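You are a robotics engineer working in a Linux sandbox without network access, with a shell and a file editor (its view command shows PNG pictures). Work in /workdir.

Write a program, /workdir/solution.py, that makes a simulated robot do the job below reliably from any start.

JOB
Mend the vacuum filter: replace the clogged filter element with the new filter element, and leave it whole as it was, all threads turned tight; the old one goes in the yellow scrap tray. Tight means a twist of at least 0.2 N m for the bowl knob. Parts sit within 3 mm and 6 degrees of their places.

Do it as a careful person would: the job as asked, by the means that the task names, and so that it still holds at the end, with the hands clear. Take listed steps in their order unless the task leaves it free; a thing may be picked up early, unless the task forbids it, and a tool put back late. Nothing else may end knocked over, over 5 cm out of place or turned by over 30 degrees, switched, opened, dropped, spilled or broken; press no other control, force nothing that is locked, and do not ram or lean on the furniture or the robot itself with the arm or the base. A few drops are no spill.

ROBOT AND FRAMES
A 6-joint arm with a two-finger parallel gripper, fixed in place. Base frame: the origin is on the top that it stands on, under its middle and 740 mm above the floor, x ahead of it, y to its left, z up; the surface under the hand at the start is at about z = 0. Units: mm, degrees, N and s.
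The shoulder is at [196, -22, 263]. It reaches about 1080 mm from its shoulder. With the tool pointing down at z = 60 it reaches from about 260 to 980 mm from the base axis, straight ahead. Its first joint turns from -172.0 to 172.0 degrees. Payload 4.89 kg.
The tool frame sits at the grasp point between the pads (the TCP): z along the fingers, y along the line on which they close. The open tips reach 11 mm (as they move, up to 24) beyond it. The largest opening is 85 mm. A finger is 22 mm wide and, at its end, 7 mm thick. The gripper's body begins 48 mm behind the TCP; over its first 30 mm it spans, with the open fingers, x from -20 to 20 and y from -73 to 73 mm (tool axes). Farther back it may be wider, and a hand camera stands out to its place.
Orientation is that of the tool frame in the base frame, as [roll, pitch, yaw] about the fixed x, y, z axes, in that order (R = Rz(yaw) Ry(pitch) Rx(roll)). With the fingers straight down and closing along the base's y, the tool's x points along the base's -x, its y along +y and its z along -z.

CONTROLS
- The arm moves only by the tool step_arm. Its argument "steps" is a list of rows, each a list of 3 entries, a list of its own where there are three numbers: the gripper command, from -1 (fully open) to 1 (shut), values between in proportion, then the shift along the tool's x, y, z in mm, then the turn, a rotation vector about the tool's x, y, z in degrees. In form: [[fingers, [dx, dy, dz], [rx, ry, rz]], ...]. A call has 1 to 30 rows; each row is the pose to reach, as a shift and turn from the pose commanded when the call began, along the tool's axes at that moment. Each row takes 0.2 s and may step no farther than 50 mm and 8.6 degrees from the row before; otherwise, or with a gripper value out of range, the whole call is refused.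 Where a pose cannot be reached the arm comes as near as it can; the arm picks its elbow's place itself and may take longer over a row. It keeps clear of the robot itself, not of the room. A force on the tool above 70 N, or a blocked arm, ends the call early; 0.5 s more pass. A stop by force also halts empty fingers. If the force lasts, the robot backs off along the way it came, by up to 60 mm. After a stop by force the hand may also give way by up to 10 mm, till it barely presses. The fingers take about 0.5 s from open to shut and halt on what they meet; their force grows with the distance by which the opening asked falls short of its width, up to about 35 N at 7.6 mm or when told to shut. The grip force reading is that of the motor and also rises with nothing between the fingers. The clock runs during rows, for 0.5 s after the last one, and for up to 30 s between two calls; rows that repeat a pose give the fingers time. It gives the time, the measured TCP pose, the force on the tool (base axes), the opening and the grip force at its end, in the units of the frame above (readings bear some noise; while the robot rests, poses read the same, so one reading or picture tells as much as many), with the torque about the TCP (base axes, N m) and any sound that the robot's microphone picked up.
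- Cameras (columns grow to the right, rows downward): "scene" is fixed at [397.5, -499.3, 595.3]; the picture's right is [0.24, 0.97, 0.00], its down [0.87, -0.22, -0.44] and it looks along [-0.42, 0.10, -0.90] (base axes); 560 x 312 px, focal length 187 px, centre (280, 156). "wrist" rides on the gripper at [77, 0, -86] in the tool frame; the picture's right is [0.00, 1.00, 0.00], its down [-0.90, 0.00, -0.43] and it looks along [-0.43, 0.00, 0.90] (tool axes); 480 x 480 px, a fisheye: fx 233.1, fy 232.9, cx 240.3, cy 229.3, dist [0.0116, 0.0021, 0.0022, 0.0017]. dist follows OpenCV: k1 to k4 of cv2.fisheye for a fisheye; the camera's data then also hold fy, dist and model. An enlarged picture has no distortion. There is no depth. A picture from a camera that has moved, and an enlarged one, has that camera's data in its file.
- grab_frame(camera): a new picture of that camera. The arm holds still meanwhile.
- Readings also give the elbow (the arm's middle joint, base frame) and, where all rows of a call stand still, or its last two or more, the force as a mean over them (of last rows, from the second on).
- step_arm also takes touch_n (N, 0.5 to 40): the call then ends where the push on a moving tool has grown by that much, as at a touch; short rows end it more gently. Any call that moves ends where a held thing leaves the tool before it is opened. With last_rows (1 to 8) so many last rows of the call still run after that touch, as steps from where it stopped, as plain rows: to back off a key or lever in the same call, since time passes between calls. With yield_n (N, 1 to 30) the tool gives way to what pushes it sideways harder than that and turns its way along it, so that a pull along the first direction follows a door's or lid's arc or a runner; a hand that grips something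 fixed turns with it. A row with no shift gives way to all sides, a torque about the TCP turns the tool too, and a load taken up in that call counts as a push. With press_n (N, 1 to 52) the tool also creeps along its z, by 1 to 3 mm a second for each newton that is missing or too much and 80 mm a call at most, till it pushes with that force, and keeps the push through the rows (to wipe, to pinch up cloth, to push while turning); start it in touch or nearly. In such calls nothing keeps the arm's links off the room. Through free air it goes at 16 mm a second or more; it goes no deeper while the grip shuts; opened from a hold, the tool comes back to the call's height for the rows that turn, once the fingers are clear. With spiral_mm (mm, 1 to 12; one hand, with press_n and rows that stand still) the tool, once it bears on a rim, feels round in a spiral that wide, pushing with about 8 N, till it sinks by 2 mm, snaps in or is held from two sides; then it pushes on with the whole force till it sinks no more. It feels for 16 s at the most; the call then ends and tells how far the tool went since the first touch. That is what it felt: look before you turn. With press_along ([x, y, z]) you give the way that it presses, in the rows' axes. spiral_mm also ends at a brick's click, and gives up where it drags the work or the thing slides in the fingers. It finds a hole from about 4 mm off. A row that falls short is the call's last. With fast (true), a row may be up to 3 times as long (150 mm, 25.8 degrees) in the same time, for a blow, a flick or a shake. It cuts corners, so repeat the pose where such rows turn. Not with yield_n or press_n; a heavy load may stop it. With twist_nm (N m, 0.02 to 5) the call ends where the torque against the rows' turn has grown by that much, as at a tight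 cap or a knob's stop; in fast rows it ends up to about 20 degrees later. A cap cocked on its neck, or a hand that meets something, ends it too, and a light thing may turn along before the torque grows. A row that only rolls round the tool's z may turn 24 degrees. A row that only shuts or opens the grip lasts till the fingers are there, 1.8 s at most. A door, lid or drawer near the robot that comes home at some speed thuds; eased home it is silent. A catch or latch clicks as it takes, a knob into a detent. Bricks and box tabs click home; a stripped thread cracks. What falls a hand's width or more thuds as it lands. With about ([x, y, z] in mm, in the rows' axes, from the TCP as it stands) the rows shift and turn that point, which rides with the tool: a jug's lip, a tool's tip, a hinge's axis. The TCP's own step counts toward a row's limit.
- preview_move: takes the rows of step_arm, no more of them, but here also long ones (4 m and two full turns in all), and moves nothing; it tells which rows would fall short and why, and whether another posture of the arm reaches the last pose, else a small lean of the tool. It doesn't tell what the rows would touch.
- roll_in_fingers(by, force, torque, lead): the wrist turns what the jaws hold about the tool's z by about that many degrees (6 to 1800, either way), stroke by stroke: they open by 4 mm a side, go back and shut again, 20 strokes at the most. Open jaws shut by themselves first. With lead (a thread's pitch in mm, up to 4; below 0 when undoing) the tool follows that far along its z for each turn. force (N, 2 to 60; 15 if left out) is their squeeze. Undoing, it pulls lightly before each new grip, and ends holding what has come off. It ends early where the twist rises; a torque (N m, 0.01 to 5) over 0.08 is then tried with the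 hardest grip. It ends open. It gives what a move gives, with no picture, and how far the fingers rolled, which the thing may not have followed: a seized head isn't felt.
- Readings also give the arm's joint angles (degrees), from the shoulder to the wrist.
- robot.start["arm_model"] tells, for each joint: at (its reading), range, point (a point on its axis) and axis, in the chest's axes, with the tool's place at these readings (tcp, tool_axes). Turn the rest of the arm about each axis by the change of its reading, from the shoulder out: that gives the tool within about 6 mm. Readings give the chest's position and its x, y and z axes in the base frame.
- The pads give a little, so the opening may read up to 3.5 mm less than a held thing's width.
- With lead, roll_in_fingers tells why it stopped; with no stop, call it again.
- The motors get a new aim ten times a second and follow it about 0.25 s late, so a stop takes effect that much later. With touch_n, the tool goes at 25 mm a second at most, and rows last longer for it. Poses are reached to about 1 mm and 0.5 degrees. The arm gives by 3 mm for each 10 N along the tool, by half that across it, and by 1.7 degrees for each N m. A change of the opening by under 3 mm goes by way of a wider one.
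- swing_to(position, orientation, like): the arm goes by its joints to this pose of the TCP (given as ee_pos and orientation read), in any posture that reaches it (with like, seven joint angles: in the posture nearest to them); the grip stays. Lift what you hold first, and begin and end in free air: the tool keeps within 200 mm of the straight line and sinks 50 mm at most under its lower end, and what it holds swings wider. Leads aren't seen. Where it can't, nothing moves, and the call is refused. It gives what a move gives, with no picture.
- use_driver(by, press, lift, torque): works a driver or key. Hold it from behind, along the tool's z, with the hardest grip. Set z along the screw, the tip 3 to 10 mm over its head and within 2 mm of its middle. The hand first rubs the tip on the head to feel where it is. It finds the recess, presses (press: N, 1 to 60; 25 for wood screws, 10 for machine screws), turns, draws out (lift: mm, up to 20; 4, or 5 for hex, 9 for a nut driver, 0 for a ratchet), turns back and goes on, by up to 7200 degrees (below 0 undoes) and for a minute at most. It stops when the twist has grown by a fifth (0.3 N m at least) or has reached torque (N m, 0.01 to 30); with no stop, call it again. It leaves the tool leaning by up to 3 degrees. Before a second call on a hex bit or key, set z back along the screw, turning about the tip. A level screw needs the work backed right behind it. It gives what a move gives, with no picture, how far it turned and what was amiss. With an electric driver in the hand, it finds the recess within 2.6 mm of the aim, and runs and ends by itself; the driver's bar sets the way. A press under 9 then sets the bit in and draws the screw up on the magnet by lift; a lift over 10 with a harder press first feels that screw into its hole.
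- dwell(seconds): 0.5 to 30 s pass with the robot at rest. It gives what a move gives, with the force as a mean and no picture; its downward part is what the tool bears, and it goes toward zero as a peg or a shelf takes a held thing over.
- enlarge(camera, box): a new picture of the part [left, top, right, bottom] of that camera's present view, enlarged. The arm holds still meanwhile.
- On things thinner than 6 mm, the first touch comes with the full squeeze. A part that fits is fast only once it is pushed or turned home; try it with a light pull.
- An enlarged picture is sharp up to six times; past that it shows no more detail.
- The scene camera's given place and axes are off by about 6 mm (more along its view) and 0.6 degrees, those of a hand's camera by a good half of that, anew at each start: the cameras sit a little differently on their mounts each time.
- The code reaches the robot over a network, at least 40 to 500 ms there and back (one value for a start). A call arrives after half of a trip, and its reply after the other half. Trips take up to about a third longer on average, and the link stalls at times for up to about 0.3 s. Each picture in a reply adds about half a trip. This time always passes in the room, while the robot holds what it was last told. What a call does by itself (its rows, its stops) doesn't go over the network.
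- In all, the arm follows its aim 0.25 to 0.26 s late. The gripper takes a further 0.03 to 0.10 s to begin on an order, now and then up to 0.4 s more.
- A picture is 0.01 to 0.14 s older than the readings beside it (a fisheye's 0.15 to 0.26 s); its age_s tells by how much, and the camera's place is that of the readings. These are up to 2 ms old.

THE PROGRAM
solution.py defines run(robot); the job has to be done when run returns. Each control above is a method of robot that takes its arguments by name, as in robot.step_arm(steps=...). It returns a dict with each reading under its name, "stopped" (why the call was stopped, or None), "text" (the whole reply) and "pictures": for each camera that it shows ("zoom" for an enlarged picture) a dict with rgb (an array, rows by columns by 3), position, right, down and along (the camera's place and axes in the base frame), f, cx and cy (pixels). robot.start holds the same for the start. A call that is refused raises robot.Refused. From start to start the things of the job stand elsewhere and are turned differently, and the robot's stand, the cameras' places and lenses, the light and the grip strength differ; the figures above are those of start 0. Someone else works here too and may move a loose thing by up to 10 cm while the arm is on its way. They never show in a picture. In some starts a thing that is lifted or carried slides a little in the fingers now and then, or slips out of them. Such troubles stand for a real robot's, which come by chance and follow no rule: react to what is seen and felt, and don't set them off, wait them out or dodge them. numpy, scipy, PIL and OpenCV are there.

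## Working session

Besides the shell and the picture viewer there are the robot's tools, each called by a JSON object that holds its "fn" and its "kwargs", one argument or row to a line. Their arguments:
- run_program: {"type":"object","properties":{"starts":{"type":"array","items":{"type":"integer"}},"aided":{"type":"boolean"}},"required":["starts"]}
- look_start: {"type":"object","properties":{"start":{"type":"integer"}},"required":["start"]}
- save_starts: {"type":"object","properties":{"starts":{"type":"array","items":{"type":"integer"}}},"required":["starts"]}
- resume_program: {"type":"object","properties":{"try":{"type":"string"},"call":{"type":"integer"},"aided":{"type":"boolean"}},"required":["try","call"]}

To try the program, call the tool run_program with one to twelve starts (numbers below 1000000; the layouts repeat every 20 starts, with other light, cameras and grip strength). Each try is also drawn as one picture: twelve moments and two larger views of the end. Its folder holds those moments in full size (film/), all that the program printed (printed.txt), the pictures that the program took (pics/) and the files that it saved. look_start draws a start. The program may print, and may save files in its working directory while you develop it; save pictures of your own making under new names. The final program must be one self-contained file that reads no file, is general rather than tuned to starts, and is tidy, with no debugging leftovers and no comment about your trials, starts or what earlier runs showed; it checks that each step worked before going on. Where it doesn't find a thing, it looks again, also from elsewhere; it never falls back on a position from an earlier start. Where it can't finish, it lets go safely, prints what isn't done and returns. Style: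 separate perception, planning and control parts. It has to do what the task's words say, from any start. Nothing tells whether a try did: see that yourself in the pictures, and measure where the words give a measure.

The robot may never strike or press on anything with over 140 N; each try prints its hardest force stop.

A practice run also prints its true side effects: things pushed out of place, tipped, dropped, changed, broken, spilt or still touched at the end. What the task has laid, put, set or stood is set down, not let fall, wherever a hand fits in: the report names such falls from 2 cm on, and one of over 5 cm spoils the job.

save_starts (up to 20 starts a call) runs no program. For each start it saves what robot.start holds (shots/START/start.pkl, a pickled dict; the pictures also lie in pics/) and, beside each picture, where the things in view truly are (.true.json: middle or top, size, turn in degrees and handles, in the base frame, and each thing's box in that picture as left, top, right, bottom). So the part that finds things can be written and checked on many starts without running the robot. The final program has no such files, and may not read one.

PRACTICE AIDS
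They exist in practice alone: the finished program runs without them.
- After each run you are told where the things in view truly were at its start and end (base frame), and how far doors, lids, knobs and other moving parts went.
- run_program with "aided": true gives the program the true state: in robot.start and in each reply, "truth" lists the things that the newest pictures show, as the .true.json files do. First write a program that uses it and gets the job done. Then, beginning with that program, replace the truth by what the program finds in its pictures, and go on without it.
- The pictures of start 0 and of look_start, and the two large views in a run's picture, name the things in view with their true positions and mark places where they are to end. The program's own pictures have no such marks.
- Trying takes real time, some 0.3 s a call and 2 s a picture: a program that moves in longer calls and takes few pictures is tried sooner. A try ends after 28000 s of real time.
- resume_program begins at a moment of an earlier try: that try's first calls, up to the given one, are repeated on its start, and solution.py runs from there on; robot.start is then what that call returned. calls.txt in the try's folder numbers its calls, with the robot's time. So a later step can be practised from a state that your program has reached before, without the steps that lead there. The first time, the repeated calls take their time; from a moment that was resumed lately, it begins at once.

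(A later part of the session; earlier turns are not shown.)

```bash
cd /workdir; cat src/f_plan.py src/g_arm.py
```

```text
# ======================================================================================
# Planning: the arm's geometry
# ======================================================================================

@dataclass
class Hand:
    """A pose of the tool, which leans, if at all, to or away from its camera's side."""
    position: np.ndarray
    yaw: float
    lean: float = 0.0

    @property
    def axes(self):
        return tool_down(self.yaw, self.lean)

    @property
    def wrist(self):
        return self.position - 242.0 * self.axes[:, 2]

    def at_height(self, z):
        return Hand(at(self.position, z), self.yaw, self.lean)

    def raised(self, length):
        return self.at_height(self.position[2] + length)

    def backed(self, length):
        return Hand(self.position - length * self.axes[:, 2], self.yaw, self.lean)


class Kinematics:
    """Joint geometry, from the arm model that the robot reports."""

    SWIVEL_RANGE = (-101.0, 100.0)      # beyond this the arm comes close to the robot's mast
    REACH_RANGE = (160.0, 900.0)

    def __init__(self, start):
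        self.model = start["arm_model"]
        self.chest = np.array(start["chest position"], float)
        points = np.array(self.model["point"], float)
        self.pivot = points[0, :2] + self.chest[:2]
        self.side = abs((points[6] - points[0]) @ np.array(self.model["axis"][1], float))

    def forward(self, joints):
        position = np.array(self.model["tcp"], float)
        axes = np.array(self.model["tool_axes"], float).T
        for i in reversed(range(len(joints))):
            step = turn(np.array(self.model["axis"][i]) * (joints[i] - self.model["at"][i]))
            position = step @ (position - self.model["point"][i]) + self.model["point"][i]
            axes = step @ axes
        return position + self.chest, turn(rotvec_of(axes))

    def polar(self, xy):
        """First joint's angle and forward reach that put an upright tool over xy."""
        dx, dy = xy[0] - self.pivot[0], xy[1] - self.pivot[1]
        reach = np.sqrt(np.maximum(dx ** 2 + dy ** 2 - self.side ** 2, 1.0))
        return np.degrees(np.arctan2(dy, dx) - np.arctan2(self.side, reach)), reach

    def cartesian(self, swivel, reach):
        return self.pivot + reach * heading(swivel) + self.side * heading(swivel + 90.0)

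    def roll(self, xy, yaw):
        """Last joint's angle for a tool over xy with its camera towards yaw."""
        return float(wrap(self.polar(xy)[0] + 180.0 - yaw))

    def upright(self, xy, z, roll=0.0):
        return Hand(at(xy, z), float(self.polar(xy)[0] + 180.0 - roll))

    def in_easy_reach(self, xy):
        swivel, reach = self.polar(xy)
        return self.cartesian(np.clip(swivel, *self.SWIVEL_RANGE), np.clip(reach, 290.0, 800.0))

    def arc(self, start, end, step=40.0):
        """A path round the base that keeps the last joint away from its stops."""
        ends = np.array([[*self.polar(hand.position), hand.position[2], self.roll(hand.position, hand.yaw),
                          hand.lean] for hand in (start, end)])
        change = ends[1] - ends[0]
        length = np.linalg.norm([np.radians(change[0]) * (ends[:, 1].max() + 50.0), change[1], change[2]])
        count = int(max(1, np.ceil(length / step), np.ceil(np.hypot(change[0] - change[3], change[4]) / 7.5)))
        return [Hand(at(self.cartesian(swivel, reach), z), swivel + 180.0 - roll, lean)
                for swivel, reach, z, roll, lean in np.linspace(*ends, count + 1)[1:-1]] + [end]

    def balls(self, hand, gap):
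        """Balls (x, y, z, radius) that fill the fingers, the gripper, its camera and the wrist."""
        tip, half = tip_reach(gap), gap / 2.0
        finger = [(x, half + radius, tip - back, radius) for x in (-7.0, 0.0, 7.0)
                  for back, radius in ((3.5, 3.5), (11.0, 4.0), (20.0, 5.0), (30.0, 7.0))]
        finger += [(0.0, half + 14.0, tip - 48.0, 15.0), (0.0, max(half + 10.0, 43.0), -65.0, 20.0)]
        local = np.array([*finger, *((x, -y, z, radius) for x, y, z, radius in finger),
                          (0, 0, -68, 20), (0, 0, -115, 42), (0, 0, -165, 45), (0, 0, -210, 50), (0, 0, -242, 58),
                          (45, 0, -115, 25), (80, 0, -98, 24)], float)
        axes, wrist = hand.axes, hand.wrist
        sideways = at(heading(self.polar(wrist)[0] + 90.0), 0.0)
        knuckle = np.cross(sideways, axes[:, 2])
        knuckle = wrist + 100.0 * knuckle / np.linalg.norm(knuckle)
        housings = [[*(knuckle - length * sideways), 60.0] for length in (-15.0, 60.0, 135.0)]
        return np.vstack([np.c_[hand.position + local[:, :3] @ axes.T, local[:, 3]], housings])


# ======================================================================================
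# Planning: what stands on the bench
# ======================================================================================

def block(xy, top, margin=0.0, size=(0.0, 0.0), yaw=0.0):
    """An upright obstacle: a rectangle, grown by a margin all round."""
    return np.array([xy[0], xy[1], *heading(yaw), size[0] / 2.0, size[1] / 2.0, margin, top])


def clearances(blocks, balls):
    """Distance from each ball to the nearest block."""
    x, y, c, s, half_length, half_width, margin, top = blocks.T
    dx, dy = balls[:, :1] - x, balls[:, 1:2] - y
    beside = np.hypot(np.maximum(np.abs(dx * c + dy * s) - half_length, 0.0),
                      np.maximum(np.abs(dy * c - dx * s) - half_width, 0.0)) - margin
    return np.hypot(np.maximum(beside, 0.0), np.maximum(balls[:, 2:3] - top, 0.0)).min(axis=1) - balls[:, 3]


class Bench:
    """What is known about the filter, the tray and the loose parts."""

    def __init__(self):
        self.head = None
        self.tray = None
        self.stack = {OLD_ELEMENT, BAFFLE, BOWL, RING, KNOB}
        self.loose = {}
        self.overview = None
        self.top = np.zeros(GRID.shape[:2], bool)

    def inland(self, xy, margin):
        """The point nearest to xy that is a margin away from walls, edges and tall things."""
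        inside = depth_inside(self.top) > margin
        if not inside.any() or inside[cell_of(xy)]:
            return xy[:2]
        return GRID[inside][np.linalg.norm(GRID[inside] - xy[:2], axis=1).argmin()]

    def blocks(self, without=None):
        head, tray = self.head, self.tray
        blocks = [block(head.xy, PLATE_TOP, size=PLATE_SIZE, yaw=head.yaw),
                  block(head.xy, BODY_TOP, size=BODY_SIZE, yaw=head.yaw),
                  block(head.xy, 34.0, 9.0, (FITTING_SPAN, 0.0), head.yaw),
                  block(head.xy, ROD_TOP, ROD_END.radius)]
        blocks += [block(head.xy, part.seat + part.height, part.radius) for part in self.stack - {without}]
        length, width = TRAY_SIZE - 7.0
        for side in (-0.5, 0.5):
            blocks.append(block(tray.point(side * length, 0.0), TRAY_TOP, 4.0, (0.0, width), tray.yaw))
            blocks.append(block(tray.point(0.0, side * width), TRAY_TOP, 4.0, (length, 0.0), tray.yaw))
        for part, pose in self.loose.items():
            if part is not without:
                top = pose.centre[2] + part.depth_below_centre(180.0 - pose.tilt)
                blocks.append(block(pose.centre, top, 0.0, (part.height, 2.0 * part.radius), bearing(pose.axis))
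                              if abs(pose.axis[2]) < 0.7 else block(pose.centre, top, part.radius))
        return np.array(blocks)

    def floors(self, xy):
        """Heights on which a part may rest at xy."""
        if self.head.covers(xy, BODY_SIZE + 10.0):
            return [BODY_TOP, PLATE_TOP]
        if self.head.covers(xy, PLATE_SIZE + 10.0):
            return [PLATE_TOP, 0.0]
        return [TRAY_FLOOR] if self.tray.covers(xy, TRAY_SIZE) else [0.0, 6.0]

    def unseen(self, balls):
        """Share of the low balls whose place the overview has not shown to be empty."""
        bottoms = balls[:, :3] - balls[:, 3:] * UP
        return float(np.mean((bottoms[:, 2] < 200.0) & ~over_mat(self.overview, bottoms)))

    def free_spots(self, part, origin, kin):
        """Places on bare mat with room for the part, each with a merit."""
        bare = bare_cells(self.overview)
        border = cv2.convexHull(np.float32(GRID[bare]))
        room = depth_inside(bare)[::4, ::4].ravel() - part.radius
        spots, room = GRID[::4, ::4].reshape(-1, 2)[room > 8.0], room[room > 8.0]
        apart = clearances(self.blocks(part), np.c_[spots, np.zeros(len(spots)), np.full(len(spots), part.radius)])
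        swivel, reach = kin.polar(spots.T)
        good = (apart > 15.0) & (swivel > kin.SWIVEL_RANGE[0] - 8.0) & (reach > 270.0) & (reach < 830.0)
        from_edge = [cv2.pointPolygonTest(border, tuple(spot), True) for spot in spots.tolist()]
        merit = (0.5 * np.minimum(room, 45.0) + 0.5 * np.minimum(apart, 60.0) + 0.15 * np.minimum(from_edge, 220.0)
                 - 2.0 * np.maximum(30.0 - np.minimum(room, apart), 0.0)
                 - 5.0 * np.maximum(kin.SWIVEL_RANGE[0] + 2.0 - swivel, 0.0)
                 - 0.15 * np.linalg.norm(spots - self.head.xy, axis=1)
                 - 0.15 * np.linalg.norm(spots - origin[:2], axis=1))
        chosen = []
        for index in np.flatnonzero(good)[np.argsort(-merit[good])]:
            if len(chosen) < 30 and all(distance(spots[index], other) > 30.0 for _, other in chosen):
                chosen.append((merit[index], spots[index]))
        return chosen


# ======================================================================================
# Planning: grasps and set-downs
# ======================================================================================

MAX_LEAN = 45.5
LEANS = (0.0, 9.0, -9.0, 18.0, -18.0, 30.0, -30.0, MAX_LEAN, -MAX_LEAN)
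CLEAR_HEIGHT = ROD_TOP + 18.0       # nothing on the bench near the work reaches this high


@dataclass
class Grasp:
    hand: Hand
    held: Pose              # the part's pose in the tool's frame
    width: float            # the part's width between the pads
    opening: float
    release_lean: float = 0.0
    direct: bool = True     # the part is upright and can go on the rod as it is held
    merit: float = 0.0

    def standoff(self, part):
        """How far back along the fingers the hand is well clear of the part."""
        return tip_reach(self.width) - self.held.centre[2] + part.depth_below_centre(self.held.tilt) + 20.0

    def hand_for(self, centre, yaw, lean=0.0):
        """The hand that has the held part's centre at a given place."""
        return Hand(centre - tool_down(yaw, lean) @ self.held.centre, yaw, lean)


@dataclass
class Placing:
    hand: Hand
    pose: Pose
    merit: float


def upright_grasp(part, centre, yaw, play=22.0):
    width = 2.0 * max(drum.radius for drum in part.drums if drum.top > part.hold)
    held = Pose(np.array([0.0, 0.0, tip_reach(width) + part.hold - part.height / 2.0]), -UP)
    return Grasp(Hand(centre + held.centre[2] * UP, yaw), held, width, min(width + play, 85.0))


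def pinch(part, axis, leans):
    """Where in the tool's frame to hold a part's centre, and its width there.

    The pads are to cover as much of the line of contact as the floor allows at each lean.
    """
    tilts = [Pose(UP, tool_down(0.0, lean) @ axis).tilt for lean in leans]
    drums = [drum for drum in part.drums if max(tilts) > 5.0 or drum.top > part.hold]
    radius = max(drum.radius for drum in drums)
    ledge = max([0.0] + [drum.top for drum in part.drums if drum.radius > radius])
    drums = [drum for drum in drums if drum.radius > radius - 1.0]
    width = part.height if abs(axis[1]) > 0.5 else 2.0 * radius
    tip = tip_reach(width)
    line = np.linspace(drums[0].bottom, drums[-1].top, 25) - part.height / 2.0
    x, z = (grid.ravel() for grid in np.meshgrid(np.arange(-24.0, 25.0), np.arange(-8.0, 52.0)))
    on_pad = ((np.abs(x[:, None] + line * axis[0]) < 9.5)
              & (np.abs(z[:, None] + line * axis[2] - (tip - 17.5)) < 16.0))
    covered = on_pad.mean(axis=1) * np.ptp(line)
    above_floor = np.min([part.depth_below_centre(tilt) - ledge + (z - tip) * c + x * s - 11.0 * abs(s)
                          for tilt, (c, s) in zip(tilts, map(heading, leans))], axis=0)
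    merit = np.minimum(covered, 22.0) + 0.4 * np.minimum(above_floor, 6.0) - 0.25 * np.hypot(x, z - tip + 12.0)
    merit[(above_floor < 2.0) | (covered < 3.0) | (z < part.reach - 44.0)] = -np.inf
    best = merit.argmax()
    return (np.array([x[best], 0.0, z[best]]), width) if np.isfinite(merit[best]) else None


def ways_to_hold(part, pose, righting):
    """Yaw, lean, lean at release, the part's axis in the tool's frame, and the way's worth."""
    tilt = part.rest_near(pose.tilt)
    lower = max([0.0] + [rest for rest in part.rests if rest < tilt])
    slack = 3.0 if lower else part.rights_from
    if tilt % 180.0:
        along = bearing(pose.axis)
        planes = [(along, tilt), (along + 180.0, -tilt)]
        planes += [(yaw, -signed) for yaw, signed in planes if part.reversible]
    else:
        planes = list(product(np.arange(0.0, 360.0, 15.0), {tilt, -tilt}))
    for (yaw, signed), lean in product(planes, LEANS):
        c, s = heading(signed - lean)
        axis = np.array([s, 0.0, -c])
        yield yaw, lean, lean, axis, 0.0
        for release_lean in {lean - np.sign(signed) * (tilt - lower), *LEANS} if righting and tilt else ():
            short = (signed - lean + release_lean) * np.sign(signed) - lower
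            if abs(release_lean) <= MAX_LEAN and -0.1 < short <= slack:
                yield yaw, lean, release_lean, axis, 90.0 - 0.6 * min(short, 30.0) - 0.1 * short
    if tilt == 90.0:
        for side, lean in product((-1.0, 1.0), LEANS):
            yield bearing(pose.axis) + 90.0 * side, lean, 0.0, np.array([0.0, side, 0.0]), -15.0


class Planner:
    def __init__(self, kin, bench):
        self.kin, self.bench = kin, bench

    def viewpoint(self, xy, z, ahead=0.0, roll=0.0, margin=0.0):
        """An upright hand with xy lying some way ahead on its camera's side, or as near to that as is safe."""
        place = xy[:2] - ahead * heading(self.kin.upright(xy, z, roll).yaw)
        if margin:
            place = self.bench.inland(place, margin)
        return self.kin.upright(self.kin.in_easy_reach(place), z, roll)

    def rate(self, hand, gap, blocks):
        """Merit of a hand pose and of the way in to it; minus infinity if it hits something."""
        balls = self.kin.balls(hand, gap)
        backward = np.r_[-hand.axes[:, 2], 0.0]
        room = clearances(blocks, np.vstack([balls + length * backward for length in (0.0, 25.0, 50.0)])).min()
        swivel, reach = self.kin.polar(hand.wrist)
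        roll = abs(self.kin.roll(hand.wrist, hand.yaw))
        if room < 0.5 or roll > 155.0 or not Kinematics.REACH_RANGE[0] < reach < Kinematics.REACH_RANGE[1]:
            return -np.inf
        narrow = clearances(blocks, balls[balls[:, 3] > 10.0]).min()
        return (6.0 * np.log(min(room, 15.0) * min(narrow, 45.0)) - 0.04 * roll - 0.35 * abs(hand.lean)
                - 3.0 * max(self.kin.SWIVEL_RANGE[0] - swivel, 0.0) - 15.0 * self.bench.unseen(balls))

    def grasps(self, part, pose, righting=True):
        """Grasps of a loose part, best first. One that rights a fallen part beats one that moves it."""
        blocks, pinches, found = self.bench.blocks(part), {}, []
        level = self.stands_level(part, pose, blocks)
        for yaw, lean, release_lean, axis, worth in ways_to_hold(part, pose, righting):
            if lean == 0.0 and pose.tilt < 10.0:
                grasp = upright_grasp(part, pose.centre, yaw)
                held, width, direct = grasp.held, grasp.width, level
            else:
                key = (lean, release_lean, *axis)
                if key not in pinches:
                    pinches[key] = pinch(part, axis, (lean, release_lean))
                if pinches[key] is None:
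                    continue
                held, width, direct = Pose(pinches[key][0], axis), pinches[key][1], False
            hand = Hand(pose.centre - tool_down(yaw, lean) @ held.centre, yaw, lean)
            for play, cost in ((22.0, 0.0), (9.0, 6.0)):
                opening = min(width + play, 85.0)
                merit = self.rate(hand, opening, blocks) + worth + 60.0 * direct - cost
                if np.isfinite(merit):
                    found.append(Grasp(hand, held, width, opening, release_lean, direct, merit))
        return sorted(found, key=lambda grasp: -grasp.merit)

    @staticmethod
    def stands_level(part, pose, blocks):
        """False for a part that may be propped up on something."""
        foot = pose.centre[2] - part.height / 2.0
        return foot < 9.0 and clearances(blocks, np.array([[*pose.centre[:2], 0.0, part.radius]]))[0] > 2.0

    def placings(self, part, grasp, spots, floor=0.0):
        """Ways to set the grasped part down on one of the spots, best first."""
        blocks, found = self.bench.blocks(part), []
        for (worth, xy), yaw in product(spots, np.arange(0.0, 360.0, 22.5)):
            pose = Pose(UP, tool_down(yaw, grasp.release_lean) @ grasp.held.axis)
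            pose.centre = at(xy, floor + part.depth_below_centre(pose.tilt))
            hand = grasp.hand_for(pose.centre, yaw, grasp.release_lean)
            merit = 0.5 * worth + self.rate(hand, min(grasp.width + 22.0, 85.0), blocks)
            if np.isfinite(merit):
                if part.rest_near(pose.tilt) % 180.0 and not floor:
                    merit += self.rate_next_grasp(pose, grasp.opening, blocks)
                found.append(Placing(hand, pose, merit))
        return sorted(found, key=lambda placing: -placing.merit)

    def rate_next_grasp(self, pose, gap, blocks):
        """Room for the leaning grasp that is to right a part which is set down lying."""
        along = bearing(pose.axis)
        return max(-60.0, *(self.rate(Hand(pose.centre, yaw, lean).backed(10.0), gap, blocks)
                            for yaw, lean in ((along, MAX_LEAN), (along + 180.0, -MAX_LEAN))))

    def carrying_height(self, part, grasp, start, end):
        """Lowest height of the TCP at which a held part passes safely from one pose to another."""
        blocks = self.bench.blocks(part)
        drop = max(part.depth_below_centre(Pose(UP, hand.axes @ grasp.held.axis).tilt)
                   - (hand.axes @ grasp.held.centre)[2] for hand in (start, end))
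        for bottom in (35.0, 60.0, 100.0):
            path = self.kin.arc(start.at_height(bottom + drop), end.at_height(bottom + drop), 20.0)
            load = np.array([[*(hand.position + hand.axes @ grasp.held.centre), part.reach] for hand in path])
            balls = np.vstack([load, *(self.kin.balls(hand, grasp.width) for hand in path)])
            if clearances(blocks, balls).min() > 10.0 and (bottom > 50.0 or self.bench.unseen(load) < 0.5):
                return bottom + drop
        return CLEAR_HEIGHT + drop


# ======================================================================================
# Control: the arm
# ======================================================================================

TRANSIT = 190.0         # height of the TCP at which the empty hand clears everything


class Trouble(Exception):
    """A step did not work out."""


class Arm:
    """Moves in base coordinates, on top of the robot's tool-relative rows."""

    MAX_ROWS = 30
    MAX_GAP = 85.0

    def __init__(self, robot):
        self.robot = robot
        self.kin = Kinematics(robot.start)
        self.state = robot.start
        self.aim, self.aim_axes = self.position, self.axes
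        self.fingers = -1.0
        self.held_width = 0.0

    @property
    def position(self):
        return np.array(self.state["ee_pos"], float)

    @property
    def axes(self):
        return Rotation.from_euler("xyz", self.state["orientation"], degrees=True).as_matrix()

    @property
    def hand(self):
        return Hand(self.aim, *yaw_and_lean(self.aim_axes))

    @property
    def gap(self):
        return float(self.state["finger_gap"])

    @property
    def joints(self):
        return np.array(self.state["joint angles"], float)

    def said(self, words):
        return words in self.state["text"]

    def call(self, name, **arguments):
        """Use a control; notices when a held part is gone."""
        self.state = getattr(self.robot, name)(**arguments)
        if self.held_width and (self.gap < self.held_width - 6.0 or self.said("left the tool")):
            self.held_width = 0.0
            self.adopt_measured_pose()
            raise Trouble("the part slipped out of the fingers")

    def adopt_measured_pose(self):
        self.aim, self.aim_axes = self.position, self.axes

    def rows(self, path):
        return [[self.fingers, (self.aim_axes.T @ (hand.position - self.aim)).tolist(),
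                 rotvec_of(self.aim_axes.T @ hand.axes).tolist()] for hand in path]

    def follow(self, path, **options):
        """Run through the poses. True if the last one was reached without a stop."""
        for first in range(0, len(path), self.MAX_ROWS):
            chunk, origin = path[first:first + self.MAX_ROWS], self.aim
            self.call("step_arm", steps=self.rows(chunk), **options)
            self.aim, self.aim_axes = chunk[-1].position, chunk[-1].axes
            if self.state["stopped"] or self.said("stopped in row"):
                self.resume_from(origin)
                return False
            if np.linalg.norm(self.position - self.aim) > 10.0:
                self.adopt_measured_pose()
                return False
            if np.linalg.norm(self.state["force"]) < 2.5:
                self.blend_in_reading()
        return True

    def resume_from(self, origin):
        """Work out where a stop has left the commanded pose."""
        line = self.aim - origin
        self.aim = origin + line * ((self.position - origin) @ line) / max(line @ line, 1e-9)
        if not self.said("on the row's line") or np.linalg.norm(self.aim - self.position) > 4.0:
            self.adopt_measured_pose()

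    def blend_in_reading(self):
        """The commanded pose is not reported; keep its estimate tied to the readings."""
        self.aim = self.aim + 0.35 * (self.position - self.aim)
        self.aim_axes = self.aim_axes @ turn(0.35 * rotvec_of(self.aim_axes.T @ self.axes))

    @staticmethod
    def line(start, end, step):
        """A straight path between two poses of about the same orientation."""
        count = int(max(1, np.ceil(np.linalg.norm(end.position - start.position) / step)))
        return [replace(end, position=position) for position in np.linspace(start.position, end.position, count + 1)[1:]]

    def route(self, goal, height, step):
        """Up to a safe height, round to above the goal, and down to it."""
        start = self.hand
        lifted, above = (hand.at_height(max(hand.position[2], height)) for hand in (start, goal))
        path = self.kin.arc(lifted, above, step)
        if start.position[2] < height - 1.0:
            path = self.line(start, lifted, step) + [lifted] + path
        if goal.position[2] < height:
            path += [above] + self.line(above, goal, step)
        return path

    def travel(self, goal, height=TRANSIT, step=38.0):
        if not self.follow(self.route(goal, height, step)):
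            raise Trouble("the arm was stopped on its way")

    def move(self, goal, step=20.0):
        if not self.follow(self.line(self.hand, goal, step)):
            raise Trouble("the arm was stopped on its way")

    def feel(self, goal, force, step=5.0):
        """Move straight and slowly towards the goal. True if something was touched on the way."""
        return not self.follow(self.line(self.hand, goal, step), touch_n=force)

    def can_reach(self, goal, standoff):
        """Ask the robot whether it could come down to a pose."""
        path = self.route(goal.backed(standoff), TRANSIT, 45.0) + [goal]
        picks = np.unique(np.linspace(0, len(path) - 1, self.MAX_ROWS).round().astype(int))
        try:
            return "fall short" not in self.robot.preview_move(steps=self.rows([path[i] for i in picks]))["text"]
        except self.robot.Refused:
            return False

    def set_gap(self, gap):
        """Choose the opening that the next rows will ask for."""
        self.fingers = float(np.clip(1.0 - 2.0 * gap / self.MAX_GAP, -1.0, 1.0))

    def stand(self, rows=1, **options):
        self.call("step_arm", steps=[[self.fingers, [0.0, 0.0, 0.0], [0.0, 0.0, 0.0]]] * rows, **options)

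    def open(self, gap):
        self.held_width = 0.0
        self.set_gap(gap)
        self.stand()

    def grip(self, width):
        """Shut the fingers on something of the given width."""
        self.set_gap(0.0)
        self.stand()
        if not -4.5 < self.gap - width < 3.0:
            raise Trouble("the fingers did not close on the part")
        self.held_width = width

    def roll(self, by, **options):
        """Turn the knob on its thread with the fingers."""
        self.held_width = 0.0
        self.call("roll_in_fingers", by=by, lead=THREAD_PITCH if by > 0 else -THREAD_PITCH, force=25.0, **options)
        self.adopt_measured_pose()
        self.set_gap(self.gap)

    def unfold(self):
        """From a backward-folded posture, swing clear of the mast and over the top."""
        if self.joints[1] > -60.0:
            return
        swivel, shoulder, _, elbow = self.joints[:4]
        clear = min(swivel, 20.0)
        route = [((swivel + clear) / 2.0, shoulder + 4.0, elbow), (clear, -80.0, 82.0),
                 (clear, -48.0, 82.0), (clear - 10.0, -20.0, 100.0), (clear - 45.0, -12.0, 105.0)]
        for swivel, shoulder, elbow in route:
            joints = [swivel, shoulder, 0.0, elbow, shoulder + elbow, 90.0, max(swivel, 0.0)]
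            position, axes = self.kin.forward(joints)
            angles = Rotation.from_matrix(axes).as_euler("xyz", degrees=True)
            try:
                self.call("swing_to", position=position.tolist(), orientation=angles.tolist(),
                          like=[float(joint) for joint in joints])
            except self.robot.Refused:
                continue
        self.adopt_measured_pose()
        if self.joints[1] < -60.0:
            raise Trouble("the arm could not be unfolded")
```

```bash
cd /workdir; cat src/h_look.py src/i_job.py
```

```text
# ======================================================================================
# Control: looking
# ======================================================================================

class HandCamera:
    """Takes pictures with the wrist camera, and knows where it sits on the hand."""

    def __init__(self, robot, arm):
        self.robot, self.arm = robot, arm
        self.sample = robot.start["pictures"]["wrist"]
        self.offset = arm.axes.T @ (self.sample["position"] - arm.position)
        self.facing = arm.axes.T @ camera_axes(self.sample)
        self.mat = USUAL_MAT

    @property
    def place(self):
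        return self.arm.position + self.arm.axes @ self.offset, self.arm.axes @ self.facing

    def correct(self, mount):
        self.offset = self.offset + self.facing @ mount[:3]
        self.facing = self.facing @ turn(mount[3:])

    def wide(self):
        picture = self.robot.grab_frame(camera="wrist")["pictures"]["wrist"]
        self.mat = mat_colour(picture["rgb"], self.mat)
        return View(picture, *self.place, self.mat)

    def zoom(self, point, radius):
        lens = Lens(self.sample, *self.place)
        half = int(np.clip(radius * lens.scale(point), 40, 150))
        u, v = np.clip(lens.project(point), half, lens.size - half).astype(int).tolist()
        reply = self.robot.enlarge(camera="wrist", box=[u - half, v - half, u + half, v + half])
        return View(reply["pictures"]["zoom"], *self.place, self.mat)


class Scout:
    """Takes the camera to where things can be seen, and keeps the bench's record up to date."""

    SEARCH_HEIGHT = 390.0
    INSPECTION_HEIGHT = 220.0
    SEARCH_STOPS = ((0, 0), (0, 110), (0, -110), (24, 0), (-24, 0), (55, 0), (-55, 0), (95, 0), (-95, 0), (140, 0))

    def __init__(self, robot, arm, planner, bench):
        self.robot, self.arm, self.planner, self.bench, self.kin = robot, arm, planner, bench, arm.kin
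        self.camera = HandCamera(robot, arm)
        self.doubted = None

    def go(self, hand):
        if not self.arm.held_width:
            self.arm.set_gap(Arm.MAX_GAP)
        self.arm.travel(hand, min(hand.position[2], self.SEARCH_HEIGHT))

    def look_around(self, xy, stops=None):
        """Wide views, first from over xy and then from ever farther to its sides."""
        swivel, reach = self.kin.polar(xy)
        visited = []
        for aside, roll in self.SEARCH_STOPS[:stops]:
            place = self.kin.cartesian(swivel + aside, min(reach, 450.0) if aside else reach)
            hand = self.planner.viewpoint(place, self.SEARCH_HEIGHT, 40.0, roll, margin=140.0 if aside else 90.0)
            if aside and any(distance(hand.position, other) < 80.0 for other in visited):
                continue
            visited.append(hand.position)
            self.go(hand)
            view = self.camera.wide()
            self.bench.top |= bench_cells(view)
            yield view, roll

    def first_glance(self):
        """A place near the work: the filter or the tray in a start picture, or under the hand."""
        pictures = self.robot.start["pictures"].values()
        views = [View(picture, picture["position"], camera_axes(picture), mat_colour(picture["rgb"], USUAL_MAT))
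                 for picture in pictures]
        found = [find_head(view) for view in views] + [find_tray(view, 60.0) for view in views]
        return next((thing.xy for thing in found if thing),
                    self.kin.cartesian(self.kin.polar(self.arm.position)[0], 450.0))

    def find_filter(self, near):
        for view, _ in self.look_around(near):
            head = find_head(view)
            if head:
                self.bench.head, self.bench.overview = head, view
                return
        raise Trouble("the filter was not found")

    def find_tray(self, near):
        for view, _ in self.look_around(near):
            if self.update_tray(view):
                return
        raise Trouble("the scrap tray was not found")

    def update_tray(self, view):
        tray = find_tray(view)
        self.bench.tray = tray or self.bench.tray
        return tray is not None

    def take_overview(self):
        self.bench.overview, _ = next(self.look_around(self.bench.head.xy))

    def calibrate(self):
        """Find the hand camera's true mount and the filter's axis from sightings of the knob."""
        head, sightings = self.bench.head, []
        for z, ahead, roll in ((260.0, 0.0, 0.0), (200.0, 70.0, 0.0), (TRANSIT, 0.0, 120.0),
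                               (TRANSIT, 0.0, 0.0), (TRANSIT, 0.0, -120.0)):
            self.go(self.planner.viewpoint(head.xy, z, ahead, roll))
            view = self.camera.zoom(at(head.xy, ROD_TOP), 40.0)
            knob = confirm([view], KNOB, standing(KNOB, head.xy, KNOB.seat), 16.0, give=5.0)
            knob = refine([view], KNOB, Pose(knob.centre, UP), (3.0, 3.0, 5.0), 0.2, reach=1.5)
            if knob.score > GLIMPSED:
                sightings.append((view, knob.centre))
        if len(sightings) < 4:
            raise Trouble("the knob was not seen on the filter")
        mount, head.xy, worst = solve_mount(sightings, KNOB.seat + KNOB.height / 2.0)
        if worst > 12.0:
            raise Trouble("the sightings of the knob disagree")
        self.camera.correct(mount)

    def on_rod(self, part):
        """The part's pose if it is on the rod, else None. Measures the rod's place anew."""
        for span in (8.0, 14.0):
            head, views = self.bench.head, []
            for ahead in (70.0, 0.0) if part is KNOB else (0.0,):
                self.go(self.planner.viewpoint(head.xy, TRANSIT, ahead))
                views.append(self.camera.zoom(at(head.xy, max(part.seat, 115.0)), 52.0))
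            rod = confirm(views, ROD_END, standing(ROD_END, head.xy, ROD_END.seat), span, give=0.2)
            if rod.score > RECOGNISED:
                head.xy = rod.centre[:2]
            feet = [part.seat, part.perch] + ([THREAD_START] if part is KNOB else [])
            play = 1.5 if rod.score > RECOGNISED and part is not KNOB else span
            pose = best_of(confirm(views, part, standing(part, head.xy, foot), play, 2.5) for foot in feet)
            if pose.score > (GLIMPSED if part.clear else RECOGNISED):
                if part is KNOB:
                    head.xy = pose.centre[:2]
                return pose
            if rod.score > RECOGNISED:
                return None
            self.find_filter(head.xy)
        raise Trouble("the filter's rod was not seen")

    def inspect(self, part, xy, roll=0.0, expected=None):
        """The pose near xy that best suits two close views; its score tells if the part is there."""
        views = []
        for ahead in (-60.0, 90.0):
            self.go(self.planner.viewpoint(xy, self.INSPECTION_HEIGHT, ahead, roll, margin=70.0))
            views.append(self.camera.zoom(at(xy, part.height / 2.0), part.reach + 25.0))
        pose = confirm(views, part, expected, 12.0, give=0.3) if expected else None
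        if pose is None or pose.score < CERTAIN:
            found = recognise_resting(views, part, xy, self.bench.floors(xy))
            pose = found if pose is None or found.score > pose.score + 0.05 else pose
        twin = {OLD_ELEMENT: NEW_ELEMENT, NEW_ELEMENT: OLD_ELEMENT}.get(part)
        if twin and settle(views, twin, pose, 0.3).score > pose.score:
            pose.score = 0.0
        return pose

    def locate(self, part, near):
        """Pose of a loose part: where it was left, or else wherever it has got to."""
        pose = self.bench.loose.pop(part, None)
        if pose:
            near = pose.centre
            pose = self.inspect(part, near, expected=pose)
        if pose is None or pose.score < CERTAIN:
            pose = self.search(part, near)
        self.bench.loose[part] = pose
        return pose

    def search(self, part, near):
        """Look for a part from more and more places; a weak match counts only after many."""
        tried, found = [], []
        for stop, (view, roll) in enumerate(self.look_around(near, stops=7)):
            places = [(merit * self.plausibility(xy, near, tried), xy) for merit, xy in candidates(view, part)]
            glimpses = []
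            for _, xy in sorted(places, key=lambda place: -place[0])[:6]:
                close = self.camera.zoom(at(xy, part.height / 2.0), part.reach + 35.0)
                glimpses.append(recognise([close], part, xy, self.bench.floors(xy)[0], 24.0, give=4.0))
                tried.append(xy)
                if glimpses[-1].score > CERTAIN and not self.is_taken(glimpses[-1].centre):
                    break
            for glimpse in sorted(glimpses, key=lambda pose: -pose.score)[:3]:
                if glimpse.score > GLIMPSED:
                    found.append(self.inspect(part, glimpse.centre, roll))
                    if found[-1].score > CERTAIN:
                        return found[-1]
            if found and best_of(found).score > max(CERTAIN - 0.04 * stop, RECOGNISED + 0.02):
                return best_of(found)
        raise Trouble(f"the {part.name} was not found")

    def is_taken(self, xy):
        return any(distance(xy, pose.centre) < 22.0 for pose in self.bench.loose.values())

    def plausibility(self, xy, near, tried):
        """How promising a place is: near to where the part was, and not explained otherwise."""
        if not self.kin.REACH_RANGE[0] < self.kin.polar(xy)[1] < self.kin.REACH_RANGE[1] + 100.0:
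            return 0.0
        doubts = self.is_taken(xy) + sum(distance(xy, other) < 20.0 for other in tried)
        on_head = self.bench.head.covers(xy, PLATE_SIZE + 20.0)
        return np.exp(-distance(xy, near) / 600.0) * 0.4 ** doubts * (0.55 if on_head else 1.0)

    def recheck(self, part, pose):
        """A last look from close by; the part may have been moved since it was located."""
        view = self.camera.zoom(pose.centre, part.reach + 15.0)
        seen = confirm([view], part, pose, 8.0, give=0.3)
        if seen.score > GLIMPSED and distance(seen.centre, pose.centre) < 4.0:
            return settle([*pose.views, view], part, Pose(at(seen.centre, pose.centre[2]), pose.axis), 0.3)
        doubted, self.doubted = self.doubted, pose.centre
        if doubted is not None and distance(doubted, pose.centre) < 3.0:
            return pose
        raise Trouble(f"the {part.name} is no longer where it was")


# ======================================================================================
# Control: handling the parts
# ======================================================================================

class Handler:
    """Picks parts up, sets them down, and moves them along the rod."""

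    TIGHTENING_TORQUE = 0.4

    def __init__(self, arm, scout, planner, bench):
        self.arm, self.scout, self.planner, self.bench = arm, scout, planner, bench
        self.part = None
        self.grasp = None

    @property
    def foot(self):
        """Height of the foot of the part that is held upright."""
        return self.arm.position[2] - self.grasp.held.centre[2] - self.part.height / 2.0

    def over_rod(self, foot):
        """The hand that has the held part on the rod's axis with its foot at a height."""
        centre = standing(self.part, self.bench.head.xy, foot).centre
        return self.grasp.hand_for(centre, self.arm.kin.upright(centre, 0.0).yaw)

    def first_reachable(self, options, standoff):
        """The best of the grasps or placings that the arm can get to."""
        failed = []
        for option in options:
            if len(failed) < 25 and all(np.linalg.norm(option.hand.wrist - wrist) > 12.0 for wrist in failed):
                if self.arm.can_reach(option.hand, standoff):
                    return option
                failed.append(option.hand.wrist)
        raise Trouble("there is no room for the hand")

    def choose_grasp(self, part, pose, righting=True):
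        return self.first_reachable(self.planner.grasps(part, pose, righting), 40.0)

    def choose_spot(self, part, grasp):
        spots = self.bench.free_spots(part, grasp.hand.position, self.arm.kin)
        return self.first_reachable(self.planner.placings(part, grasp, spots), 40.0)

    def close_on(self, part, centre, grasp):
        """From the standoff, go in round the part and grip it."""
        hand = grasp.hand_for(centre, grasp.hand.yaw, grasp.hand.lean)
        self.arm.move(hand.backed(grasp.standoff(part) - 12.0))
        self.part, self.grasp = part, grasp
        if self.arm.feel(hand, 5.0) and np.linalg.norm(self.arm.position - hand.position) > 3.0:
            raise Trouble(f"the fingers met something on the way to the {part.name}")
        self.arm.grip(grasp.width)
        held = self.arm.axes.T @ (centre - self.arm.position) * [1.0, 0.0, 1.0]
        self.grasp = replace(grasp, held=Pose(held, grasp.held.axis))

    def pick(self, part, grasp):
        """Grip a loose part that has just been located."""
        self.arm.set_gap(grasp.opening)
        self.arm.travel(grasp.hand.backed(grasp.standoff(part)))
        self.close_on(part, self.scout.recheck(part, self.bench.loose[part]).centre, grasp)
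        del self.bench.loose[part]

    def pick_from_rod(self, part, pose):
        """Grip a part that has just been seen on the rod; the knob is also unscrewed."""
        foot = pose.centre[2] - part.height / 2.0
        centre = standing(part, self.bench.head.xy, part.seat if abs(foot - part.seat) < 5.0 else foot).centre
        grasp = upright_grasp(part, centre, self.arm.kin.upright(centre, 0.0).yaw)
        self.arm.set_gap(grasp.opening)
        self.arm.travel(grasp.hand.backed(grasp.standoff(part)), TRANSIT - 3.0)
        self.close_on(part, centre, grasp)
        if part is KNOB and foot < KNOB.perch - 3.0:
            self.unscrew()
        self.bench.stack.discard(part)

    def unscrew(self):
        highest = self.over_rod(ROD_TOP + 8.0).position[2]
        for turn_number in range(8):
            self.arm.roll(-1800.0, **({} if turn_number else {"torque": 1.0}))
            if self.arm.said("come off"):
                self.arm.grip(self.grasp.width)
                return
            if self.arm.position[2] > highest:
                break
        raise Trouble("the knob did not come off")

    def lift_off_rod(self):
        self.arm.move(self.arm.hand.raised(8.0), step=4.0)
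        self.arm.move(self.arm.hand.raised(CLEAR_HEIGHT - self.foot), step=20.0)

    def set_down(self, placing, height):
        """Carry the held part to its place with the TCP at a height, and lower it till it bears."""
        hand = self.grasp.hand_for(placing.pose.centre, placing.hand.yaw, placing.hand.lean)
        self.arm.travel(hand.raised(42.0), height, step=30.0)
        if not self.arm.feel(hand.raised(-45.0), 3.0, step=3.0):
            raise Trouble(f"the {self.part.name} found nothing to rest on")
        tilt = self.part.rest_near(placing.pose.tilt)
        c, s = heading(tilt)
        floor = placing.pose.centre[2] - self.part.depth_below_centre(placing.pose.tilt)
        self.bench.loose[self.part] = Pose(at(placing.pose.centre, floor + self.part.depth_below_centre(tilt)),
                                           at(s * heading(bearing(placing.pose.axis)), c))
        self.release()

    def release(self):
        self.arm.open(min(self.grasp.width + 22.0, Arm.MAX_GAP))
        self.arm.move(self.arm.hand.backed(self.grasp.standoff(self.part)), step=12.0)
        self.part = None

    def thread_on(self):
        """Carry the held part over the rod and slide it down to its seat."""
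        above = self.over_rod(CLEAR_HEIGHT)
        self.arm.travel(above, above.position[2], step=30.0)
        self.arm.move(self.over_rod(CLEAR_HEIGHT - 5.0))
        self.seat()

    def seat(self):
        """Lower the held part along the rod, feeling round for the hole wherever it catches."""
        part = self.part
        seat, slack = (THREAD_START, 3.0) if part is KNOB else (part.seat, 12.0)
        for spiral in (4.0, 4.0, 7.0, None):
            if not self.arm.feel(self.arm.hand.raised(seat - 8.0 - self.foot), 4.0, step=4.0):
                raise Trouble(f"the {part.name} did not meet its seat")
            if self.foot < seat + slack:
                break
            if spiral is None:
                raise Trouble(f"the {part.name} does not go down the rod")
            self.arm.stand(3, press_n=10.0, spiral_mm=spiral)
            self.arm.adopt_measured_pose()
            if self.foot < seat + slack:
                break
        if part is not KNOB:
            self.arm.feel(self.arm.hand.raised(-4.0), 6.0, step=1.0)
        self.bench.stack.add(part)

    def tighten(self):
        lowest = self.over_rod(KNOB.seat - 14.0).position[2]
        for _ in range(6):
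            self.arm.roll(1800.0, torque=self.TIGHTENING_TORQUE)
            if self.arm.said("rose to the torque"):
                return
            if self.arm.position[2] < lowest:
                break
        raise Trouble("the knob did not get tight")


# ======================================================================================
# Control: the job
# ======================================================================================

class Job:
    """The steps of the repair. Each one starts from what it finds, so that it can be repeated."""

    TRIES = 6

    def __init__(self, robot):
        self.robot, self.bench, self.arm = robot, Bench(), Arm(robot)
        self.planner = Planner(self.arm.kin, self.bench)
        self.scout = Scout(robot, self.arm, self.planner, self.bench)
        self.handler = Handler(self.arm, self.scout, self.planner, self.bench)
        self.last_held_at = None

    def steps(self):
        yield "find the filter, the scrap tray and the new element", self.survey
        for part in (KNOB, RING, BOWL, BAFFLE):
            yield f"take off the {part.name}", partial(self.take_off, part)
        yield "set the clogged element in the scrap tray", self.scrap
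        for part in (NEW_ELEMENT, BAFFLE, BOWL, RING):
            yield f"fit the {part.name}", partial(self.fit, part)
        yield "fit and tighten the knob", partial(self.fit, KNOB)

    def run(self):
        steps = list(self.steps())
        for index, (_, step) in enumerate(steps):
            trouble = self.persist(step)
            if trouble:
                print(f"Stopped because {trouble}. Not done: " + "; ".join(name for name, _ in steps[index:]) + ".")
                break
        else:
            print("The filter has its new element, the knob is tight, and the old element is in the scrap tray.")
        self.persist(self.withdraw)

    def persist(self, step):
        """Try a step till it works. Returns the last trouble if it never does."""
        for _ in range(self.TRIES):
            try:
                step()
                return None
            except Exception as error:
                trouble = error
                self.free_hand()
        return trouble

    def free_hand(self):
        """After trouble: set down what is still held, open the fingers and rise."""
        handler, arm = self.handler, self.arm
        if handler.part is None:
            return
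        try:
            if arm.held_width:
                self.put_aside()
        except Exception:
            pass
        if handler.part is not None:
            self.last_held_at = arm.position
            arm.open(min(handler.grasp.width + 22.0, Arm.MAX_GAP))
            arm.follow(arm.line(arm.hand, arm.hand.backed(handler.grasp.standoff(handler.part)), 12.0))
            handler.part = None
            arm.call("dwell", seconds=2.0)

    def put_aside(self):
        handler = self.handler
        part, grasp = handler.part, replace(handler.grasp, hand=self.arm.hand, release_lean=self.arm.hand.lean)
        if distance(self.arm.position, self.bench.head.xy) < 25.0:
            handler.lift_off_rod()
        self.bench.stack.discard(part)
        placing = handler.choose_spot(part, grasp)
        handler.set_down(placing, self.planner.carrying_height(part, grasp, grasp.hand, placing.hand))

    def withdraw(self):
        self.arm.set_gap(Arm.MAX_GAP)
        self.arm.move(self.arm.hand.at_height(max(self.arm.position[2], 280.0)))

    def survey(self):
        self.arm.unfold()
        self.scout.find_filter(self.scout.first_glance())
        self.scout.calibrate()
        self.scout.take_overview()
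        if not self.scout.update_tray(self.bench.overview):
            self.scout.find_tray(self.bench.head.xy)
        self.scout.locate(NEW_ELEMENT, self.bench.head.xy)

    def still_on_rod(self, part):
        """The part's pose on the rod, unless it is known or seen to be elsewhere."""
        pose = None if part in self.bench.loose else self.scout.on_rod(part)
        if pose is None:
            self.bench.stack.discard(part)
        return pose

    def locate(self, part):
        return self.scout.locate(part, self.bench.head.xy if self.last_held_at is None else self.last_held_at)

    def shift(self, part, grasp, placing):
        height = self.planner.carrying_height(part, grasp, grasp.hand, placing.hand)
        self.handler.pick(part, grasp)
        self.handler.set_down(placing, height)

    def stand_up(self, part):
        """Get a loose part to stand where it can be taken from straight above; returns that grasp."""
        for _ in range(6):
            grasp = self.handler.choose_grasp(part, self.locate(part))
            if grasp.direct:
                return grasp
            self.scout.take_overview()
            self.shift(part, grasp, self.handler.choose_spot(part, grasp))
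        raise Trouble(f"the {part.name} could not be stood up")

    def take_off(self, part):
        if part not in self.bench.loose:
            self.scout.take_overview()
        pose = self.still_on_rod(part)
        if pose:
            placing = self.handler.choose_spot(part, upright_grasp(part, pose.centre, self.arm.hand.yaw))
            self.handler.pick_from_rod(part, pose)
            self.handler.lift_off_rod()
            self.handler.set_down(placing, self.arm.hand.position[2])
        self.stand_up(part)

    def scrap(self):
        part, handler = OLD_ELEMENT, self.handler
        self.scout.find_tray(self.bench.tray.xy)
        pose = self.still_on_rod(part)
        grasp = (upright_grasp(part, pose.centre, self.arm.hand.yaw) if pose
                 else handler.choose_grasp(part, self.locate(part), righting=False))
        placing = handler.first_reachable(self.planner.placings(part, grasp, [(0.0, self.bench.tray.xy)], TRAY_FLOOR), 40.0)
        if pose:
            handler.pick_from_rod(part, pose)
            handler.lift_off_rod()
            handler.set_down(placing, self.arm.hand.position[2])
        else:
            self.shift(part, grasp, placing)
        self.scout.find_tray(self.bench.tray.xy)
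        if not self.bench.tray.covers(self.locate(part).centre, TRAY_SIZE - 2.0 * part.radius):
            raise Trouble("the clogged element is not in the tray")

    def fit(self, part):
        handler = self.handler
        pose = self.still_on_rod(part)
        if pose:
            handler.pick_from_rod(part, pose)
            self.arm.move(self.arm.hand.raised(8.0), step=4.0)
            handler.seat()
        else:
            handler.pick(part, self.stand_up(part))
            handler.thread_on()
        if part is KNOB:
            handler.tighten()
        handler.release()
        pose = self.scout.on_rod(part)
        if pose is None or abs(pose.centre[2] - part.height / 2.0 - part.seat) > (2.5 if part is KNOB else 8.0):
            raise Trouble(f"the {part.name} is not on its seat")


def run(robot):
    Job(robot).run()
```

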